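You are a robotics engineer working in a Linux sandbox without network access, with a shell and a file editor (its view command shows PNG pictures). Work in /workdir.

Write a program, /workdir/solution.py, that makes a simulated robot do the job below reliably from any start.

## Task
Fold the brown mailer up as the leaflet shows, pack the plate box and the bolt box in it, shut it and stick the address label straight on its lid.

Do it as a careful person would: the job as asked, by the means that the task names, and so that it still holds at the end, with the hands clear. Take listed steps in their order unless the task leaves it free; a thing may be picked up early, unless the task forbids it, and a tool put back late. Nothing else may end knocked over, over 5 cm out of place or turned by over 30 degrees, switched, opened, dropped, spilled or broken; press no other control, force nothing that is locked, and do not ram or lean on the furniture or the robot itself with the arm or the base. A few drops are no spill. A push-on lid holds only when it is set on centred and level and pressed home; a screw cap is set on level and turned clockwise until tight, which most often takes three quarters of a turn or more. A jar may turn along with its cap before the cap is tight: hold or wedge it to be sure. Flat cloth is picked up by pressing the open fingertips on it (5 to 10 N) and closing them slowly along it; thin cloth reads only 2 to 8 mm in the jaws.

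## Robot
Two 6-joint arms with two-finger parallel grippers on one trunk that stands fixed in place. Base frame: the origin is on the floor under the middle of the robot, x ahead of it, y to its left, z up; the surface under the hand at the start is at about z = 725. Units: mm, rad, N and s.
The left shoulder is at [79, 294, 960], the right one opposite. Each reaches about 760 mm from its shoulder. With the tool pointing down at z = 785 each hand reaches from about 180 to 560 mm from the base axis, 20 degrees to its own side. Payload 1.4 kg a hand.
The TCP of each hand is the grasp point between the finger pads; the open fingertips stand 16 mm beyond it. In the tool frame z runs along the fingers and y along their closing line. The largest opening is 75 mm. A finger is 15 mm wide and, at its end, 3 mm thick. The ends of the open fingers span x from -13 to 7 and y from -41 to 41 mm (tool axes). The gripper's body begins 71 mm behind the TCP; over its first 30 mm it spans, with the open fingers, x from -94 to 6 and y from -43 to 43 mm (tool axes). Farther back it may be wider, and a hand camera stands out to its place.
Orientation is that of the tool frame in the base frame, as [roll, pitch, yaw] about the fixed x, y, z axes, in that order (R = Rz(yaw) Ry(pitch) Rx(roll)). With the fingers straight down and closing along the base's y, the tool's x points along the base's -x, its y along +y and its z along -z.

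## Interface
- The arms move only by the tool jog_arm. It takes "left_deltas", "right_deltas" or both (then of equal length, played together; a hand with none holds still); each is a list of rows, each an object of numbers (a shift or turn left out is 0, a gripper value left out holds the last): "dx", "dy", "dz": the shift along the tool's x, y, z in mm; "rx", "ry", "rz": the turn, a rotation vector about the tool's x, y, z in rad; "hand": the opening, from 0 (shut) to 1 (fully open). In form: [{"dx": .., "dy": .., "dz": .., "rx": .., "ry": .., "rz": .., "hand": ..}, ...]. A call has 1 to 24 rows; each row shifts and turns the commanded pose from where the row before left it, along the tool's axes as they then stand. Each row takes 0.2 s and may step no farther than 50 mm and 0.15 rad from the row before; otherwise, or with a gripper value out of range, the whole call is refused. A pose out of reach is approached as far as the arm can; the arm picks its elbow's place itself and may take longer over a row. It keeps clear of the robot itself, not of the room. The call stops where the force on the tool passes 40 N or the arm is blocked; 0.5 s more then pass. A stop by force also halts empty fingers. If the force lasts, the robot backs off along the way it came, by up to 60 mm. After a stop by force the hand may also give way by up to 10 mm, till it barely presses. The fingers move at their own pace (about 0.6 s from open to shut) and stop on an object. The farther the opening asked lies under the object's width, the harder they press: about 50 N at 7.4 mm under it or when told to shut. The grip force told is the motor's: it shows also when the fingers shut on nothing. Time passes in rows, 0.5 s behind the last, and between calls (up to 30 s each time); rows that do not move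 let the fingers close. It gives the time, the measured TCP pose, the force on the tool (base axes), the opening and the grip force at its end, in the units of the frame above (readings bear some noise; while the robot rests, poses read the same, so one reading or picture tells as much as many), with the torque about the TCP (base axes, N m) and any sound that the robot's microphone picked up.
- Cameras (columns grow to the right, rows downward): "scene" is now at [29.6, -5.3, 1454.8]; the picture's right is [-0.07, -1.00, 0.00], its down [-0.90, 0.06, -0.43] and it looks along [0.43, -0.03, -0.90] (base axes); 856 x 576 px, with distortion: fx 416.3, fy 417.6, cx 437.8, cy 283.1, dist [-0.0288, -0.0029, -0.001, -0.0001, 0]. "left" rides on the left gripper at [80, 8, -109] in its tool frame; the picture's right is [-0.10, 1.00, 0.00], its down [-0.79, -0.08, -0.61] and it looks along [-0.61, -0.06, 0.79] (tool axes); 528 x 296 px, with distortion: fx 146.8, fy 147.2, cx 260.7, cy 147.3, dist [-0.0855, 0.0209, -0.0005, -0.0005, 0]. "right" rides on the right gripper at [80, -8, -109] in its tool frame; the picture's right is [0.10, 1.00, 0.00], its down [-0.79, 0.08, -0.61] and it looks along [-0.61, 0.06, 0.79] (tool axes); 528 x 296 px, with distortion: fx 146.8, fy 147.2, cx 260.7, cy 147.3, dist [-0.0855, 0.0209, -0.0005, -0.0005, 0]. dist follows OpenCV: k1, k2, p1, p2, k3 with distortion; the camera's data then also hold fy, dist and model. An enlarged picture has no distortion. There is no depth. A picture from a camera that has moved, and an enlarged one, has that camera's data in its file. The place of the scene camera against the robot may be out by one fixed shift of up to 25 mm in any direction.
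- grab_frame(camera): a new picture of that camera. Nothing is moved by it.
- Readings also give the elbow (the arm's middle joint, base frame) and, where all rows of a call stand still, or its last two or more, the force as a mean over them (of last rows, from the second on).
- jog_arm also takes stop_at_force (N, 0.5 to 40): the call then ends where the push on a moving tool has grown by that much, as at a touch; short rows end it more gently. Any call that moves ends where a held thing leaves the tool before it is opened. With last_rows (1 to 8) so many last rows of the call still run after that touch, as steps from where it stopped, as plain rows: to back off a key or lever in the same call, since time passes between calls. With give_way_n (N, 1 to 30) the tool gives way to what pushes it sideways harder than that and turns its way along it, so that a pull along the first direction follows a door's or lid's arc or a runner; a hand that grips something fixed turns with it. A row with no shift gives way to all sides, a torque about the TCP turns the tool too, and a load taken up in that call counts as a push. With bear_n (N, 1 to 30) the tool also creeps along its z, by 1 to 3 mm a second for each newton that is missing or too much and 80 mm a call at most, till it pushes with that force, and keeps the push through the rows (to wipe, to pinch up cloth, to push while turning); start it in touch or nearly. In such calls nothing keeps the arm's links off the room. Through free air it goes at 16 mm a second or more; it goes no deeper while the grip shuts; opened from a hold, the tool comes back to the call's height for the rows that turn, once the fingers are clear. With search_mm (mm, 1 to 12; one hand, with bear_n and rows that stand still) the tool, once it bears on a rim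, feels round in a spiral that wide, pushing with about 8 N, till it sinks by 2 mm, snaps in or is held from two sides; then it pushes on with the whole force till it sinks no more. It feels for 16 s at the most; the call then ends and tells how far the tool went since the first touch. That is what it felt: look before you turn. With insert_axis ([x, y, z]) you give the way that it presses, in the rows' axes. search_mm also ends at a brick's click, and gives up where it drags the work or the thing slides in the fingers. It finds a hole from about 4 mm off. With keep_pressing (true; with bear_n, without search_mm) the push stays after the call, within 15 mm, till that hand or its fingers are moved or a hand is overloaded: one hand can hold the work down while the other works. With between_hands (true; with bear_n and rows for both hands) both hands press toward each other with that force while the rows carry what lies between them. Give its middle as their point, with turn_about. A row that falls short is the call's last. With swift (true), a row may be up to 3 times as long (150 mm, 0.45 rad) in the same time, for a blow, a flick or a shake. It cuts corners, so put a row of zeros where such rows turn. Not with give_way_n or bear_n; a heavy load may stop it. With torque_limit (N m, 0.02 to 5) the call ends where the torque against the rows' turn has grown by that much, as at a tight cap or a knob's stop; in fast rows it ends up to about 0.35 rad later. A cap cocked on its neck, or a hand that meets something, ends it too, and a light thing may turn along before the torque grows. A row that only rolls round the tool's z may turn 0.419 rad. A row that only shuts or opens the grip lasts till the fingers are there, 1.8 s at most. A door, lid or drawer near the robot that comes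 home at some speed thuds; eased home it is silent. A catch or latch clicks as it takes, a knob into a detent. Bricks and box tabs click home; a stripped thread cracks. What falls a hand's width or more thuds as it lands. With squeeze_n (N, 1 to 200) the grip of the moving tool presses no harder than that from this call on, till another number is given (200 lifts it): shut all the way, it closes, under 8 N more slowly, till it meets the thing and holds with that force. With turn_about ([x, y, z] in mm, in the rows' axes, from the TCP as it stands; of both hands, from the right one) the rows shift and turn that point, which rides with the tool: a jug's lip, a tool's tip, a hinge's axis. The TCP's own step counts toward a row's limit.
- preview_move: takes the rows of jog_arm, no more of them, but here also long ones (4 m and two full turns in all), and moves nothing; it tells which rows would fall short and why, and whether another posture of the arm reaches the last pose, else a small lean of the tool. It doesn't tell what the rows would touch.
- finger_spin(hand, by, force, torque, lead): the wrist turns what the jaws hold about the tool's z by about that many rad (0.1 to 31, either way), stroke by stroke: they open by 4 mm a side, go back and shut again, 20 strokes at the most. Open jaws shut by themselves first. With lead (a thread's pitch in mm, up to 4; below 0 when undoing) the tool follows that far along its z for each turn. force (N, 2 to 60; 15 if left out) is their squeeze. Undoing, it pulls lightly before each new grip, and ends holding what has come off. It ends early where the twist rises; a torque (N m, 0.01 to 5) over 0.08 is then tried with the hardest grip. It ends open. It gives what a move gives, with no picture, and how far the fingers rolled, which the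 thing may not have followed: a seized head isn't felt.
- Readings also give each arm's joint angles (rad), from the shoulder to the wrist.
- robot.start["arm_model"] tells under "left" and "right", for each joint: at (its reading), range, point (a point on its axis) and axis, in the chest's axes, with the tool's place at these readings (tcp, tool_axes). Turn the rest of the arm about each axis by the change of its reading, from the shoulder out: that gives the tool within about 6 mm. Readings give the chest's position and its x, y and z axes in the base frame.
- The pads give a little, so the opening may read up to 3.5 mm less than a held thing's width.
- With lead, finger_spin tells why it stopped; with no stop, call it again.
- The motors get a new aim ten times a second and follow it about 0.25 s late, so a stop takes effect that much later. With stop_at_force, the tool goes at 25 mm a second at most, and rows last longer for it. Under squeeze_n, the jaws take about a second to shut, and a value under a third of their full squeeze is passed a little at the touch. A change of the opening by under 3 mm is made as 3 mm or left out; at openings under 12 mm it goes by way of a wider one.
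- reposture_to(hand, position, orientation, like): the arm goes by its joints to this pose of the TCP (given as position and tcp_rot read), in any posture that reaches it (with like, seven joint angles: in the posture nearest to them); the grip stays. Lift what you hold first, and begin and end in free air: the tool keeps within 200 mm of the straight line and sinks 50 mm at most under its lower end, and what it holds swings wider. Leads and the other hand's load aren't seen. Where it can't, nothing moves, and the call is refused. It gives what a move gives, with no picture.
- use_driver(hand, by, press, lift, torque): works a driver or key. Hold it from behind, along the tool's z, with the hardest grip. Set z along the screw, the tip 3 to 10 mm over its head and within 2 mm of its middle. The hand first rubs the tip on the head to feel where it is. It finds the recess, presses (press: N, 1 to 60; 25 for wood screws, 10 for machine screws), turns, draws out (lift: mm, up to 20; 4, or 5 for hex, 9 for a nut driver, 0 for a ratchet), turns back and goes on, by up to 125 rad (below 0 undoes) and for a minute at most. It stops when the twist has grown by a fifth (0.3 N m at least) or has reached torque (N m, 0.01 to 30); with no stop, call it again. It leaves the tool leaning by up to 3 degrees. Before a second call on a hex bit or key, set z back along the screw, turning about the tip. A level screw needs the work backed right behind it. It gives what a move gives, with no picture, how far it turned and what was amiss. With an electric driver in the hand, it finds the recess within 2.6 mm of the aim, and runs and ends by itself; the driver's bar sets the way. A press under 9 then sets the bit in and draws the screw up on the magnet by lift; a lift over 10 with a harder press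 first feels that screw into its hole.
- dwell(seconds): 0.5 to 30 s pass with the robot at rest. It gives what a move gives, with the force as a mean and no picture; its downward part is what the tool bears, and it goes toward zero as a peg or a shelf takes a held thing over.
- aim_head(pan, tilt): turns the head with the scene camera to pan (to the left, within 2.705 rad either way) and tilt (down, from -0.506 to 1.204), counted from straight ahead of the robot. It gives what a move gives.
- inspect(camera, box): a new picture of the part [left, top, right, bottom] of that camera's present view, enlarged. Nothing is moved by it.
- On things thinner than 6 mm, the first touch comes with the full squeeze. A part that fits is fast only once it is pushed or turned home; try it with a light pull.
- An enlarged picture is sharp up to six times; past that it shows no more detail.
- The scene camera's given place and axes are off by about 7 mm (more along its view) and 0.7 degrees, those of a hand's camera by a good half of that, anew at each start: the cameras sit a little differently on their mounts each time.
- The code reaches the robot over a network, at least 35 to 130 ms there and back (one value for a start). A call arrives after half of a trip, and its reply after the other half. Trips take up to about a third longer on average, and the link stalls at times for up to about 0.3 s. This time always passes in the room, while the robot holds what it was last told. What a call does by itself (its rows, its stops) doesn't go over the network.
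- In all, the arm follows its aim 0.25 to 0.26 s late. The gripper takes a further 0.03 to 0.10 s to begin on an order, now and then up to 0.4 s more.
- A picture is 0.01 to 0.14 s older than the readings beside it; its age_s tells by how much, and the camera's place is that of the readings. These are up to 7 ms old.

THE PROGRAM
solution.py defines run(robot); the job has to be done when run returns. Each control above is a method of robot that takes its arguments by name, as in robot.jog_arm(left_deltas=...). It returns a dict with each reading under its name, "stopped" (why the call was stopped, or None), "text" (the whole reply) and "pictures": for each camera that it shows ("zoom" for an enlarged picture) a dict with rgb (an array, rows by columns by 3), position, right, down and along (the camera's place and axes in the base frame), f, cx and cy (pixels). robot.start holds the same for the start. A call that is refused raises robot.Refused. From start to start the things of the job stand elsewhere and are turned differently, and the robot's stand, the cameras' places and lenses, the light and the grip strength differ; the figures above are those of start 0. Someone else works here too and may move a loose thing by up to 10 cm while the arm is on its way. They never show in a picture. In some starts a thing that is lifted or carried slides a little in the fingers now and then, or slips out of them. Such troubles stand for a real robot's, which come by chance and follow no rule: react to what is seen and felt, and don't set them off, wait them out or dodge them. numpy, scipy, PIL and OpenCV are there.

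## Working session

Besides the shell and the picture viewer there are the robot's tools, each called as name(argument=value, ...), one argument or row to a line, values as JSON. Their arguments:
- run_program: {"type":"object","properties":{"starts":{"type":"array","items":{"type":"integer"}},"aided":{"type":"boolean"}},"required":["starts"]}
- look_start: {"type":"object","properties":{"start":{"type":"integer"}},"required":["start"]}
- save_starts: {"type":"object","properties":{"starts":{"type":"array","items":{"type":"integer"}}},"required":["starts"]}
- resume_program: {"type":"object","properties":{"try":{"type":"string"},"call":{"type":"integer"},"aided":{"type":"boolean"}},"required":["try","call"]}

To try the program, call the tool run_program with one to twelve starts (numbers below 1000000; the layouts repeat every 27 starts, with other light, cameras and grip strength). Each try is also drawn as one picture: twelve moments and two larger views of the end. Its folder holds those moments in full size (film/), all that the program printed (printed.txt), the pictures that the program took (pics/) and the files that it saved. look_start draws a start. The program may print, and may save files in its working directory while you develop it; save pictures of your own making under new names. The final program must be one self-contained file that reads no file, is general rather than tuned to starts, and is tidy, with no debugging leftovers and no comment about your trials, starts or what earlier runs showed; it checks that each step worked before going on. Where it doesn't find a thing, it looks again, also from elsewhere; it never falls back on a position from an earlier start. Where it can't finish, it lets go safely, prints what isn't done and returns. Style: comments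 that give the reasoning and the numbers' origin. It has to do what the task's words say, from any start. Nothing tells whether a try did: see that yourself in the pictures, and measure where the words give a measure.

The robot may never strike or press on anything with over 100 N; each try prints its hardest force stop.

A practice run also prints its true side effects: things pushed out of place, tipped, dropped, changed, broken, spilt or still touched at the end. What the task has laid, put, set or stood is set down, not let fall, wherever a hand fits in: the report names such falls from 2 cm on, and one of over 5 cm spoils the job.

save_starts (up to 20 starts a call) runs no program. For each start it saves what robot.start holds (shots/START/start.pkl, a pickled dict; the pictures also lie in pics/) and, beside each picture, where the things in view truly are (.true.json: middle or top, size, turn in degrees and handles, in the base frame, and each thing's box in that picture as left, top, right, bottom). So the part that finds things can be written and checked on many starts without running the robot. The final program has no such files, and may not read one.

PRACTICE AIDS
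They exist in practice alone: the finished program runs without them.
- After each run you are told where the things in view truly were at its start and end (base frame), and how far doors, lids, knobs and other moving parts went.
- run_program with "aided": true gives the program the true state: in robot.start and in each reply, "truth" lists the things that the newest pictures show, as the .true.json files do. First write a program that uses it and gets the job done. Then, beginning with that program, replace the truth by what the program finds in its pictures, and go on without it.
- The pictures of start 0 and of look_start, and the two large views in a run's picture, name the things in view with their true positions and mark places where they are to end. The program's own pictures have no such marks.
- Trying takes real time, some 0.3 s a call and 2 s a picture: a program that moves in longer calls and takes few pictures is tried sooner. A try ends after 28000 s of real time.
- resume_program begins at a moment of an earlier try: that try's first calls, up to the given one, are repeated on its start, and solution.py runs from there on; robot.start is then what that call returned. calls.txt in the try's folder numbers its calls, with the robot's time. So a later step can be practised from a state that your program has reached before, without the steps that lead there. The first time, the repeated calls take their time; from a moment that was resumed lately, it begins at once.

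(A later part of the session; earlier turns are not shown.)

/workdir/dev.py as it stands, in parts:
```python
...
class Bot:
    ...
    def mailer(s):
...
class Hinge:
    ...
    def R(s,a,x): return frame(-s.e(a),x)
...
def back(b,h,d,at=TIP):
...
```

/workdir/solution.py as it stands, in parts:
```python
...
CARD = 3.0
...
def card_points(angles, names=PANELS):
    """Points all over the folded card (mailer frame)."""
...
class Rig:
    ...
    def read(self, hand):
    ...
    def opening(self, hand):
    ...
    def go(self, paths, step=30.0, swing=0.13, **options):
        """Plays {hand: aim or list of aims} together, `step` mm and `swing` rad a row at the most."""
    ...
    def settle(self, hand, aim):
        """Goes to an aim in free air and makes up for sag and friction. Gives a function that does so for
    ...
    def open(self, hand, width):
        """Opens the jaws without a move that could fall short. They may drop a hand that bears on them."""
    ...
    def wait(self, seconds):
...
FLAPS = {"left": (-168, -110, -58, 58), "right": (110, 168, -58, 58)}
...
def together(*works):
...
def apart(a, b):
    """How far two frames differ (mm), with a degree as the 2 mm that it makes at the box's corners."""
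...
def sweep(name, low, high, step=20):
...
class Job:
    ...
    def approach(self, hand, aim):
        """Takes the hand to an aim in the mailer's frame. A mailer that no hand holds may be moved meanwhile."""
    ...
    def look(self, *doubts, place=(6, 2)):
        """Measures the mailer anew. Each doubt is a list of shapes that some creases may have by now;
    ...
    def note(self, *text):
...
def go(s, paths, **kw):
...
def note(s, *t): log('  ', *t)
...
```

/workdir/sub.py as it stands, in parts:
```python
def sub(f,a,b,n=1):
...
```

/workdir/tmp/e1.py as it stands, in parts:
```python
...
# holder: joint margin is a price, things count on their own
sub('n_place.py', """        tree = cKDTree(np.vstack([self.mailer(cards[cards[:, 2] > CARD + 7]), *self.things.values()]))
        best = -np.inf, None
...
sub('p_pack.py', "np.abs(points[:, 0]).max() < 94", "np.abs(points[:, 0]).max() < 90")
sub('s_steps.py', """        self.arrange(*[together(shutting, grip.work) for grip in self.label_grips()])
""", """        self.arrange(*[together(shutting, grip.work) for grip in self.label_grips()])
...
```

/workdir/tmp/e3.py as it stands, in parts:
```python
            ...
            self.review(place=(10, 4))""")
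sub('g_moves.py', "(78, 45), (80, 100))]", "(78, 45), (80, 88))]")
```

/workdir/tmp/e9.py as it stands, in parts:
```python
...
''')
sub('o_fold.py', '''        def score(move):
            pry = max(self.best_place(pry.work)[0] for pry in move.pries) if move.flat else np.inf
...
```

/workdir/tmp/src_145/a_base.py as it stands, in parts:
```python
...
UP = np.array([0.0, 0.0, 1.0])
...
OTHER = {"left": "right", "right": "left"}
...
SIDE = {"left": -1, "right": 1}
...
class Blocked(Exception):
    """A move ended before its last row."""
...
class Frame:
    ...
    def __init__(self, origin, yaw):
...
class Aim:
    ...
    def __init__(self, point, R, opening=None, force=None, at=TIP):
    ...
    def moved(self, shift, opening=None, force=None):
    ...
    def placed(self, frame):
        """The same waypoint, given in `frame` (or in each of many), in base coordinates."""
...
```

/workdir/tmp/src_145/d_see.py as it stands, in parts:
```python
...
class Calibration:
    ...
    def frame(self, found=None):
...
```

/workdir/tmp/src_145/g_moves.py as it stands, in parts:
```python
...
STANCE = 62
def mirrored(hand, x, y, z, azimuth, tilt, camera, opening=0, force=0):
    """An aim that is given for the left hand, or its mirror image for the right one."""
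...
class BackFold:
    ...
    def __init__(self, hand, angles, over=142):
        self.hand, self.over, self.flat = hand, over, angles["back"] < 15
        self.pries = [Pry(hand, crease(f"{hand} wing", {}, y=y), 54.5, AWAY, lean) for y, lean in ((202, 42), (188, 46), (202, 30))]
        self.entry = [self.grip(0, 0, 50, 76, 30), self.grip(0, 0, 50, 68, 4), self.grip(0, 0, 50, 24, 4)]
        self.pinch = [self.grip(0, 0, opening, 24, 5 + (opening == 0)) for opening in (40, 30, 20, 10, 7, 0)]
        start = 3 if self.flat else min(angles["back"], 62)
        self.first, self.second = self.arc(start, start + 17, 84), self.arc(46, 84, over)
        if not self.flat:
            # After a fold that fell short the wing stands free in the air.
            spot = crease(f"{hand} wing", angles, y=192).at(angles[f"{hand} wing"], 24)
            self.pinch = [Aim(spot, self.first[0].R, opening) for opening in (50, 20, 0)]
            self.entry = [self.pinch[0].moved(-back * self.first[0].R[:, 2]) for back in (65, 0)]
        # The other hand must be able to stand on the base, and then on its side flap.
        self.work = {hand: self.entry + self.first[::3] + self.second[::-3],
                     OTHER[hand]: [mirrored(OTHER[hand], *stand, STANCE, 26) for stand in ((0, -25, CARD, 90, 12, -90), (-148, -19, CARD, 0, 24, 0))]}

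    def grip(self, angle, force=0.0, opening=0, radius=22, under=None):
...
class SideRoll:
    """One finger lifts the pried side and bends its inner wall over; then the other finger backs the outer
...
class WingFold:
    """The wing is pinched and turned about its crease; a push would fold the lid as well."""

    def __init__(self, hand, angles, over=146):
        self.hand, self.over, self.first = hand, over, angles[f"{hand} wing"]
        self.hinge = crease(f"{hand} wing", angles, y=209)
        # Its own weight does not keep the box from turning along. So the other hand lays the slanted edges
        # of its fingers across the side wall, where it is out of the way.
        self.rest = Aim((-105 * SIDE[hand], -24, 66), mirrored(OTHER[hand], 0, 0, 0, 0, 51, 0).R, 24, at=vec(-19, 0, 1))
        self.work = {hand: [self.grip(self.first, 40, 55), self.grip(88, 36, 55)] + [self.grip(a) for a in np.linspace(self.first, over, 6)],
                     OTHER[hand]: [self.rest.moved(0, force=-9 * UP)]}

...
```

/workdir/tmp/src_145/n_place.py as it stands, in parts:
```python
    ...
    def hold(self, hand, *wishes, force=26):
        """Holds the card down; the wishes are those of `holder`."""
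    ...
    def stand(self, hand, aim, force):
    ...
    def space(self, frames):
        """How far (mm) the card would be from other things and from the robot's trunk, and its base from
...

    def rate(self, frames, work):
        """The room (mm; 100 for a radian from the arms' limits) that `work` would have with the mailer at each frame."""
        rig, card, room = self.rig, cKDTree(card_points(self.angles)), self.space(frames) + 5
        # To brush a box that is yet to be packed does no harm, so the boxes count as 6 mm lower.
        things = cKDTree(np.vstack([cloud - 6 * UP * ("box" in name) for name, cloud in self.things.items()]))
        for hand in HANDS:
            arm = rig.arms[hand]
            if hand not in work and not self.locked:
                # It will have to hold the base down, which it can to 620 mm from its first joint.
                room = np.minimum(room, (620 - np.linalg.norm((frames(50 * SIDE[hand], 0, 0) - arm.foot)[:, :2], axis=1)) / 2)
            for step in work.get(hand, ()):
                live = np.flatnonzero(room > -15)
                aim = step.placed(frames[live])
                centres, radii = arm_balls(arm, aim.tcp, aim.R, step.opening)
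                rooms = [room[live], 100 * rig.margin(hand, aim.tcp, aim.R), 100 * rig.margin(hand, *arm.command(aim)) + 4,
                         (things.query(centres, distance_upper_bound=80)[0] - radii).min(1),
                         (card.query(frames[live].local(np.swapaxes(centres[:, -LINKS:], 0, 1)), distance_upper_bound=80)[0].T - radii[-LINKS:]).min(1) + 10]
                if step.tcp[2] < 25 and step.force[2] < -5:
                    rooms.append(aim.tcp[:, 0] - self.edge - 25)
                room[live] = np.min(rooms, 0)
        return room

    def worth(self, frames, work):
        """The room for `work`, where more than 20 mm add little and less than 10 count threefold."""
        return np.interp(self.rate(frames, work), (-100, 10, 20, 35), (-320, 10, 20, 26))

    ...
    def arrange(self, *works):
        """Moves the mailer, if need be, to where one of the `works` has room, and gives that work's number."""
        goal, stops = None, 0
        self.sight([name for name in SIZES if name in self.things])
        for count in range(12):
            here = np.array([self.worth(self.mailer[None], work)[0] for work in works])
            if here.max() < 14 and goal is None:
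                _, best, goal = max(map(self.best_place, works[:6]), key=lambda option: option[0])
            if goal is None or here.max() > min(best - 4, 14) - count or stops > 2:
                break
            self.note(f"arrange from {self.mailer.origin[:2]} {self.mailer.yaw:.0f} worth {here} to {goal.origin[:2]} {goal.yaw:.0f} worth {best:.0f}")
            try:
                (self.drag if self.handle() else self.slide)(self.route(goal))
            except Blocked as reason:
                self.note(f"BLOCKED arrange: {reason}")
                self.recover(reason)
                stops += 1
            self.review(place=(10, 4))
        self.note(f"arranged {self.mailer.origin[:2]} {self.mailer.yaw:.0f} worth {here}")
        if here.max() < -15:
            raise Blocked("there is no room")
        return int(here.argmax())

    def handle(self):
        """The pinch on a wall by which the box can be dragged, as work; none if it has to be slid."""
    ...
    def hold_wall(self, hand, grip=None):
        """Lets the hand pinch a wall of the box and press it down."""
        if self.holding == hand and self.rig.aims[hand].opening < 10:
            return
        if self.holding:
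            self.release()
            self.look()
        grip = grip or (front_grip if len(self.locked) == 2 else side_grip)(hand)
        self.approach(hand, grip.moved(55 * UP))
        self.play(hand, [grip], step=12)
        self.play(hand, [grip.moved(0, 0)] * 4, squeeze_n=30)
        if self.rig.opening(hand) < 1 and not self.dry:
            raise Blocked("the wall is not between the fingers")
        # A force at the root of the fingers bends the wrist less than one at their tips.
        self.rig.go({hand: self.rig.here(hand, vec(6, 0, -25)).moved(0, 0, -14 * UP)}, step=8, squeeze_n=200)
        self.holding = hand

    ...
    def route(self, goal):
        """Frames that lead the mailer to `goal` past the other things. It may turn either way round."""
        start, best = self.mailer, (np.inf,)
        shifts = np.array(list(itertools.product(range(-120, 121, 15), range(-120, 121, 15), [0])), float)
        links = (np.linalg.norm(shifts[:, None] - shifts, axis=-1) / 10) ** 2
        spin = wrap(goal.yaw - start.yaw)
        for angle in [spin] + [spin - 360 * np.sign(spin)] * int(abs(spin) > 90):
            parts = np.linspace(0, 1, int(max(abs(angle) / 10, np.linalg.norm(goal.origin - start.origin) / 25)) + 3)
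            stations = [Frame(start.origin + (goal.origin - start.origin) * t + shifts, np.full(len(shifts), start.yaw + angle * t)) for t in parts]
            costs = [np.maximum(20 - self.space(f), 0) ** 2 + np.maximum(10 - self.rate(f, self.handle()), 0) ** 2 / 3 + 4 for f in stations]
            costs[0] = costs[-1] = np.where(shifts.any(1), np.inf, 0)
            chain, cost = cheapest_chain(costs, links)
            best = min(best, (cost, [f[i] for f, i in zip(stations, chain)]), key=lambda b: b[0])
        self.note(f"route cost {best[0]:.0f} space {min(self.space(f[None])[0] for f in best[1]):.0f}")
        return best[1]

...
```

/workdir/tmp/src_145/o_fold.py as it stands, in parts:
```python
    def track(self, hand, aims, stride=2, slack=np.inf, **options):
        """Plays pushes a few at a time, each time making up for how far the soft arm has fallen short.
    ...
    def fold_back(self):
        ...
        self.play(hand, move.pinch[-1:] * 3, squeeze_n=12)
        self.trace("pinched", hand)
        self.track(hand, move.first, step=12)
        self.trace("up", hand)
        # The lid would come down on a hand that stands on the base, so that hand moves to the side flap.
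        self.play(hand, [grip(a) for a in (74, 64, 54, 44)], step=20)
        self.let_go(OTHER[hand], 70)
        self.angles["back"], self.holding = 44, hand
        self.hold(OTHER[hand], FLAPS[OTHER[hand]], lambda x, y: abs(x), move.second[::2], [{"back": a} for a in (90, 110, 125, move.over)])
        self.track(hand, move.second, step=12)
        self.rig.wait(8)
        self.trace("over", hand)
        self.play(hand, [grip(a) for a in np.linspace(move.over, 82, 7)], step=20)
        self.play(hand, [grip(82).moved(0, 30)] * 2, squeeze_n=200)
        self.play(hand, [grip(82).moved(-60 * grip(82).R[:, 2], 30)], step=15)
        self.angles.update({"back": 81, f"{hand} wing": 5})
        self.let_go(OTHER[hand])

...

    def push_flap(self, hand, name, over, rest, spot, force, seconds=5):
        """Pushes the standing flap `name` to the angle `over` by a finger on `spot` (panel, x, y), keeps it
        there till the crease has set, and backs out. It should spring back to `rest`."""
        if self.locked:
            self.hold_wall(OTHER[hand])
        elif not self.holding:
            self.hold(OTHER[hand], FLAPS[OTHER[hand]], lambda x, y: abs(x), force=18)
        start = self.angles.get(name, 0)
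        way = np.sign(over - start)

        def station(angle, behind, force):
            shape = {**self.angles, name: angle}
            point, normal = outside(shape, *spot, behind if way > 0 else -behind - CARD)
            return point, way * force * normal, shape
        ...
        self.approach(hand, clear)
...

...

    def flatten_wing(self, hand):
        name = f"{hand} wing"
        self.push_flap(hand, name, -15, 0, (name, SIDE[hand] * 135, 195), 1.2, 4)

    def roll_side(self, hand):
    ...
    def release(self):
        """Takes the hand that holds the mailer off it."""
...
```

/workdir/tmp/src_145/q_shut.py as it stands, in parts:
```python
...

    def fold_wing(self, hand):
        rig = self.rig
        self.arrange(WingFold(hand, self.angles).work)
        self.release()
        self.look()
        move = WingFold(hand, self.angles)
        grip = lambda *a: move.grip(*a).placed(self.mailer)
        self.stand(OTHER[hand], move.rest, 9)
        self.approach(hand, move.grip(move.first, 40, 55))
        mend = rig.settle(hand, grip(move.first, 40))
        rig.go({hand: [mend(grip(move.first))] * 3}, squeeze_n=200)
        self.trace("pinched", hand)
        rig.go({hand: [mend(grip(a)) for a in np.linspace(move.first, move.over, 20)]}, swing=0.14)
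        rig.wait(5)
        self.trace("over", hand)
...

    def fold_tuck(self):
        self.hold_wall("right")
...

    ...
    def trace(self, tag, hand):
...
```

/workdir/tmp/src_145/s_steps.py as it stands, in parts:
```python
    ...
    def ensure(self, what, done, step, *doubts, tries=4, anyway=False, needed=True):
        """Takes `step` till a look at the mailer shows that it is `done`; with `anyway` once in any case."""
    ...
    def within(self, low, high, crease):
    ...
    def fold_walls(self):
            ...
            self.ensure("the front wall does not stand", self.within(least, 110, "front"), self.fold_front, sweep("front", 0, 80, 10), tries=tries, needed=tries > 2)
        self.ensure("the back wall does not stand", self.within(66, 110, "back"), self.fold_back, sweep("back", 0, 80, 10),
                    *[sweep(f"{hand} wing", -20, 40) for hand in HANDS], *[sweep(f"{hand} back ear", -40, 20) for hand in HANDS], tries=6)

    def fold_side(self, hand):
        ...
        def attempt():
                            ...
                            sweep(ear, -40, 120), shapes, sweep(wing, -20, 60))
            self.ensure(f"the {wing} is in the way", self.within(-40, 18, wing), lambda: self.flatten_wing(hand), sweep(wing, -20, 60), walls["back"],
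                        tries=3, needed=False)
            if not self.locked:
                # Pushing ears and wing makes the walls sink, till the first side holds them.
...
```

```bash
cd /workdir; cat sub.py; grep -n "def moved" -A6 src/a_base.py; cat > tmp/e2.py <<'E'
from sub import *
# holder's stance while the lid is swung over
sub('g_moves.py', '''        # The other hand must be able to stand on the base, and then on its side flap.
        self.work = {hand: self.entry + self.first[::3] + self.second[::-3],
                     OTHER[hand]: [mirrored(OTHER[hand], *stand, STANCE, 26) for stand in ((0, -25, CARD, 90, 12, -90), (-148, -19, CARD, 0, 24, 0))]}
''', '''        # The other hand stands on the base, and then on its side flap. There the wing sweeps past its camera,
        # so it keeps as far out as it has room for: 6 mm clear at the first stand, brushing it at the last.
        self.stands = [mirrored(OTHER[hand], -x, -19, CARD, 0, tilt, 0, STANCE, 26) for x in (160, 154, 148) for tilt in (30, 24)]
        self.work = {hand: self.entry + self.first[::3] + self.second[::-3],
                     OTHER[hand]: [mirrored(OTHER[hand], 0, -25, CARD, 90, 12, -90, STANCE, 26), self.stands[-1]]}
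''')
sub('o_fold.py', '''        self.hold(OTHER[hand], FLAPS[OTHER[hand]], lambda x, y: abs(x), move.second[::2], [{"back": a} for a in (90, 110, 125, move.over)])
''', '''        stand = max(move.stands, key=lambda stand: min(self.room(OTHER[hand], [stand, stand.moved(25 * UP)], ["base"]), 7))
        self.note(f"stand {stand.point} {stand.R[:, 2] * 10}")
        self.stand(OTHER[hand], stand.moved(0), 26)
''')
sub('o_fold.py', '''        self.trace("pinched", hand)
        self.track(hand, move.first, step=12)
''', '''        if self.rig.opening(hand) < 1 and not self.dry:
            raise Blocked("the wing is not between the fingers")
        self.track(hand, move.first, step=12)
''')
# short moves
sub('n_place.py', '''        start, best = self.mailer, (np.inf,)
        shifts = np.array(list(itertools.product(range(-120, 121, 15), range(-120, 121, 15), [0])), float)
''', '''        start, best = self.mailer, (np.inf,)
        # On a short way, a detour would only make the mailer overshoot its goal.
        aside = range(-120, 121, 15) if apart(start, goal) > 45 else [0]
        shifts = np.array(list(itertools.product(aside, aside, [0])), float)
''')
sub('n_place.py', '''    def rate(self, frames, work):
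        """The room (mm; 100 for a radian from the arms' limits) that `work` would have with the mailer at each frame."""
        rig, card, room = self.rig, cKDTree(card_points(self.angles)), self.space(frames) + 5
''', '''    def rate(self, frames, work, least=-np.inf):
        """The room (mm; 100 for a radian from the arms' limits) that `work` would have with the mailer at each
        frame. The card's own space counts as `least` or more."""
        rig, card, room = self.rig, cKDTree(card_points(self.angles)), np.maximum(self.space(frames), least) + 5
''')
sub('n_place.py', '''    def worth(self, frames, work):
        """The room for `work`, where more than 20 mm add little and less than 10 count threefold."""
        return np.interp(self.rate(frames, work), ''', '''    def worth(self, frames, work, least=-np.inf):
        """The room for `work`, where more than 20 mm add little and less than 10 count threefold."""
        return np.interp(self.rate(frames, work, least), ''')
sub('n_place.py', '''            here = np.array([self.worth(self.mailer[None], work)[0] for work in works])
''', '''            # The mailer is placed to some 5 mm only. So, go by go, it may lie closer to other things.
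            here = np.array([self.worth(self.mailer[None], work, min(2 * count - 8, 4))[0] for work in works])
''')
# the wing is turned back in a pinch
sub('g_moves.py', '''    def __init__(self, hand, angles, over=146):
        self.hand, self.over, self.first = hand, over, angles[f"{hand} wing"]
''', '''    def __init__(self, hand, angles, over=146, last=88):
        """It is turned to `over`, and let go at `last`, where it comes to rest."""
        self.hand, self.over, self.first, self.last = hand, over, angles[f"{hand} wing"], last
''')
sub('g_moves.py', 'self.grip(88, 36, 55)] + [self.grip(a)', 'self.grip(last, 36, 55)] + [self.grip(a)')
sub('o_fold.py', '''        if self.locked:
            self.hold_wall(OTHER[hand])
        elif not self.holding:
            self.hold(OTHER[hand], FLAPS[OTHER[hand]], lambda x, y: abs(x), force=18)
        start = self.angles.get(name, 0)
''', '''        self.steady(OTHER[hand])
        start = self.angles.get(name, 0)
''')
sub('o_fold.py', '''    def push_flap(self, hand''', '''    def steady(self, hand):
        """Lets the hand hold the mailer by its own side."""
        if self.locked:
            self.hold_wall(hand)
        elif not self.holding:
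            self.hold(hand, FLAPS[hand], lambda x, y: abs(x), force=18)

    def push_flap(self, hand''')
sub('o_fold.py', '''    def flatten_wing(self, hand):
        name = f"{hand} wing"
        self.push_flap(hand, name, -15, 0, (name, SIDE[hand] * 135, 195), 1.2, 4)
''', '''    def turn_wing(self, move):
        rig, hand = self.rig, move.hand
        grip = lambda *a: move.grip(*a).placed(self.mailer)
        self.approach(hand, move.grip(move.first, 40, 55))
        mend = rig.settle(hand, grip(move.first, 40))
        rig.go({hand: [mend(grip(move.first))] * 3}, squeeze_n=200)
        self.trace("pinched", hand)
        rig.go({hand: [mend(grip(a)) for a in np.linspace(move.first, move.over, 20)]}, swing=0.14)
        rig.wait(5)
        self.trace("over", hand)
        rig.go({hand: [grip(a) for a in np.linspace(move.over, move.last, 8)] + [grip(move.last, 36)] * 2 + [grip(move.last, 36, 55)]}, swing=0.14)
        self.angles[f"{hand} wing"] = move.last

    def flatten_wing(self, hand):
        # Bent back, the wing springs forward by about 17 degrees.
        move = lambda: WingFold(hand, self.angles, -20, -2)
        self.arrange(together({hand: move().work[hand]}, self.handle() or SideRoll(hand).stand))
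        self.steady(OTHER[hand])
        self.look()
        self.turn_wing(move())
''')
s = open('src/q_shut.py').read()
a, b = s.index('    def fold_wing'), s.index('    def fold_tuck')
s = s[:a] + '''    def fold_wing(self, hand):
        self.arrange(WingFold(hand, self.angles).work)
        self.release()
        self.look()
        move = WingFold(hand, self.angles)
        self.stand(OTHER[hand], move.rest, 9)
        self.turn_wing(move)
        self.release()

''' + s[b:]
open('src/q_shut.py', 'w').write(s)
sub('s_steps.py', '''            self.ensure(f"the {wing} is in the way", self.within(-40, 18, wing), lambda: self.flatten_wing(hand), sweep(wing, -20, 60), walls["back"],
                        tries=3, needed=False)
''', '''            # The inner wall passes 3 mm before an upright lid. Till a side is locked, the lid leans back.
            self.ensure(f"the {wing} is in the way", self.within(-40, 9 if self.locked else 14, wing), lambda: self.flatten_wing(hand),
                        sweep(wing, -20, 60), walls["back"], tries=2, needed=False)
''')
sub('s_steps.py', '''self.fold_back, sweep("back", 0, 80, 10),
''', '''self.fold_back,
                    [{"back": angle, "lid": lid} for angle in range(0, 81, 10) for lid in (0, 15) if angle >= 2 * lid],
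''')
E
PYTHONPATH=. python3 tmp/e2.py && ./build.sh whole.py && python3 -c "import ast;ast.parse(open('solution.py').read())"; grep -h "fold_back" runs/14[36]_*/verbose.txt runs/138_*/verbose.txt | grep -oE 'w[0-9]+/(9|1[0-9]) ' | sort | uniq -c | sort -rn | head -20; grep -n "def likeliest" -A22 src/d_see.py; ls tmp/*.py | tr '\n' ' '
```

```text
def sub(f,a,b,n=1):
    f='/workdir/src/'+f if '/' not in f and not f.startswith(('dev','dry','exp')) else f
    s=open(f).read(); assert a in s,(f,a[:60]); assert n==0 or s.count(a)==1,('multi',f,a[:60]); open(f,'w').write(s.replace(a,b))
150:    def moved(self, shift, opening=None, force=None):
151-        return Aim(self.point + shift, self.R, self.opening if opening is None else opening, force, self.at)
152-
153-    def placed(self, frame):
154-        """The same waypoint, given in `frame` (or in each of many), in base coordinates."""
155-        return Aim(frame(self.point), frame.R @ self.R, self.opening, frame.R @ self.force, self.at)
156-
      9 w3/14 
      8 w3/13 
      8 w3/10 
      4 w3/11 
      3 w3/16 
      3 w3/15 
      3 w3/12 
      3 w0/16 
      2 w3/9 
      2 w3/18 
      1 w3/19 
      1 w3/17 
      1 w2/15 
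      1 w2/14 
229:def likeliest(view, card, shapes):
230-    """The card in that of the `shapes` (angles of the same creases) which explains the view best."""
231-    best, carried = (-np.inf,), CARRIES[:, [NAMES.index(name) for name in shapes[0]]].any(1)
232-    slack = {name: 8 if name in shapes[0] else 4 for name in np.array(NAMES)[carried]}
233-    for shape in [{}] + shapes:
234-        fitted, found, _ = fit_card([view], Card(card.frame, {**card.angles, **shape}), slack, (24, 14, 8, 4, 4))
235-        # A chance edge lies at about 0.4 of all places; the shape that was expected wins a draw.
236-        best = max(best, ((found - 0.5).sum() + 2 * (not shape), fitted), key=lambda b: b[0])
237-    return best[1]
238-
239-
240-class Map:
241-    """A view redrawn as if from straight above, for things at height z; rows run along x, columns along y."""
242-
243-    LOW, HIGH = vec(140, -700), vec(900, 800)
244-
245-    def __init__(self, view, z, cell):
246-        self.cell = cell
247-        x, y = np.meshgrid(*[np.arange(a, b, cell) for a, b in zip(self.LOW, self.HIGH)], indexing="ij")
248-        self.points = np.stack([x, y, 0 * x + z], -1)
249-        pixels = view.project(self.points)
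250-        self.rgb, self.warm = view.sample(view.rgb, pixels), view.sample(view.warm, pixels)
251-        self.seen = view.shows(self.points.reshape(-1, 3)).reshape(x.shape)
tmp/body.py tmp/boxpos.py tmp/c13.py tmp/chest.py tmp/e1.py tmp/e2.py tmp/e3.py tmp/e4.py tmp/e5.py tmp/e6.py tmp/e7.py tmp/e8.py tmp/e9.py tmp/exp_side2.py tmp/final_140.py tmp/fw.py tmp/gaps.py tmp/h1.py tmp/h65.py tmp/h65b.py tmp/hf.py tmp/lab.py tmp/lag.py tmp/lag2.py tmp/lat.py tmp/latch.py tmp/lg.py tmp/lifts.py tmp/mem.py tmp/mont140.py tmp/nud.py tmp/off.py tmp/packed.py tmp/plan.py tmp/q1.py tmp/q2.py tmp/sol_dry.py tmp/strip.py tmp/t.py tmp/t57.py tmp/tr.py tmp/trials.py tmp/ts.py tmp/wg.py 
```

```bash
cd /workdir; for r in 145_start193 141_start186; do echo $r; cat runs/$r/printed.txt; python3 - <<E
L=[l.split() for l in open('runs/$r/calls.txt')]
for i,l in enumerate(L):
    if l[3]=='grab_frame' and L[i+1][3]=='inspect' and i>380 and i<900: print(l[0],l[1],[x[3][:3] for x in L[i-2:i+14]])
E
done; cat runs/143_start186/marks.txt | tr '\n' ';';  cat runs/146_start193/marks.txt | tr '\n' ';'
```

```text
145_start193
Backing out at 1457 s: the tabs do not click
Backing out at 1923 s: the tabs do not click
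Backing out at 2393 s: the tabs do not click
Backing out at 2861 s: the tabs do not click
Backing out at 3360 s: the tabs do not click
Stopped: the left side wall is not locked. Not done: fold the left side, fold the right side, pack the boxes, shut the box, stick the label on.
434 931.1 ['jog', 'ins', 'gra', 'ins', 'ins', 'jog', 'gra', 'jog', 'jog', 'jog', 'jog', 'jog', 'jog', 'jog', 'jog', 'jog']
481 1044.9 ['jog', 'jog', 'gra', 'ins', 'ins', 'ins', 'jog', 'jog', 'gra', 'jog', 'jog', 'ins', 'jog', 'jog', 'jog', 'jog']
788 1479.7 ['jog', 'ins', 'gra', 'ins', 'ins', 'gra', 'ins', 'ins', 'jog', 'jog', 'gra', 'jog', 'jog', 'ins', 'jog', 'jog']
791 1490.9 ['ins', 'ins', 'gra', 'ins', 'ins', 'jog', 'jog', 'gra', 'jog', 'jog', 'ins', 'jog', 'jog', 'jog', 'jog', 'jog']
141_start186
Backing out at 564 s: stopped in row 8 (right hand): the arm was blocked; the commanded pose is now the measured one
Backing out at 1146 s: the side wall is not between the fingers
Backing out at 1441 s: the tabs do not click
Backing out at 1765 s: the tabs do not click
Backing out at 2002 s: the tabs do not click
Backing out at 2298 s: the tabs do not click
Stopped: the left side wall is not locked. Not done: fold the left side, fold the right side, pack the boxes, shut the box, stick the label on.
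421 833.4 ['jog', 'ins', 'gra', 'ins', 'ins', 'ins', 'jog', 'jog', 'gra', 'jog', 'jog', 'jog', 'jog', 'jog', 'jog', 'jog']
455 910.2 ['jog', 'ins', 'gra', 'ins', 'ins', 'ins', 'jog', 'gra', 'jog', 'gra', 'jog', 'jog', 'jog', 'jog', 'jog', 'jog']
529 1064.9 ['jog', 'jog', 'gra', 'ins', 'ins', 'ins', 'jog', 'jog', 'gra', 'jog', 'jog', 'ins', 'jog', 'jog', 'jog', 'jog']
649 1254.6 ['jog', 'jog', 'gra', 'ins', 'ins', 'ins', 'jog', 'jog', 'gra', 'jog', 'jog', 'ins', 'jog', 'jog', 'jog', 'jog']
829 1538.9 ['jog', 'jog', 'gra', 'ins', 'ins', 'ins', 'jog', 'jog', 'gra', 'jog', 'jog', 'ins', 'jog', 'jog', 'jog', 'jog']
left_side_come_off_the 74;right_side_come_off_th 97;front_wall_stand 122;back_wall_stand 176;left_side_wall_locked 301;left_back_ear_folded_i 323;left_front_ear_folded_ 340;back_wall_has_sunk 351;front_wall_has_sunk 359;left_side_roll 369;right_side_wall_locked 450;right_back_ear_folded_ 457;right_front_ear_folded 469;right_side_roll 480;plate_box_packed 529;bolt_box_packed 573;left_wing_folded_in 626;right_wing_folded_in 657;tuck_folded 703;lid_shut 714;label_on_the_lid 758;label_pressed_on 803;left_side_come_off_the 79;right_side_come_off_th 153;front_wall_stand 242;back_wall_stand 332;left_side_wall_locked 616;left_back_ear_folded_i 641;left_front_ear_folded_ 657;left_wing_is_in_the_wa 668;back_wall_has_sunk 692;front_wall_has_sunk 708;left_side_roll 717;left_wing_is_in_the_wa 825;back_wall_has_sunk 853;front_wall_has_sunk 869;left_side_roll 880;left_wing_is_in_the_wa 1037;back_wall_has_sunk 1065;left_side_roll 1075;left_wing_is_in_the_wa 1628;back_wall_has_sunk 1641;front_wall_has_sunk 1657;left_side_roll 1667;left_wing_is_in_the_wa 2083;back_wall_has_sunk 2096;front_wall_has_sunk 2111;left_side_roll 2120;
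```

```bash
cd /workdir; ls; ls src; wc -l src/*.py
```

```text
L
S
V
__pycache__
build.sh
core.py
dev.py
devlayer.py
dry.py
dryall.sh
drysum.py
exp.py
final.out.py
final.py
final_subs.py
last.sh
lay.py
maps.py
old
pics
prysum.py
runs
shots
solution.py
src
start0
sub.py
t1.py
t10.py
t11.py
t12.py
t13.py
t14.py
t15.py
t16.py
t17.py
t18.py
t19.py
t2.py
t20.py
t21.py
t22.py
t23.py
t24.py
t25.py
t26.py
t3.py
t4.py
t5.py
t6.py
t7.py
t8.py
t9.py
tmp
vis.py
whole.py
wholep.py
wholex.py
why.py
_head.txt
a_base.py
b_mailer.py
c_rig.py
d_see.py
e_things.py
f_label.py
g_moves.py
m_job.py
n_place.py
o_fold.py
p_pack.py
q_shut.py
r_label.py
s_steps.py
z_run.py
   281 src/a_base.py
   108 src/b_mailer.py
   191 src/c_rig.py
   324 src/d_see.py
   136 src/e_things.py
    52 src/f_label.py
   252 src/g_moves.py
   262 src/m_job.py
   301 src/n_place.py
   318 src/o_fold.py
   234 src/p_pack.py
    48 src/q_shut.py
   137 src/r_label.py
   191 src/s_steps.py
    14 src/z_run.py
  2849 total
```

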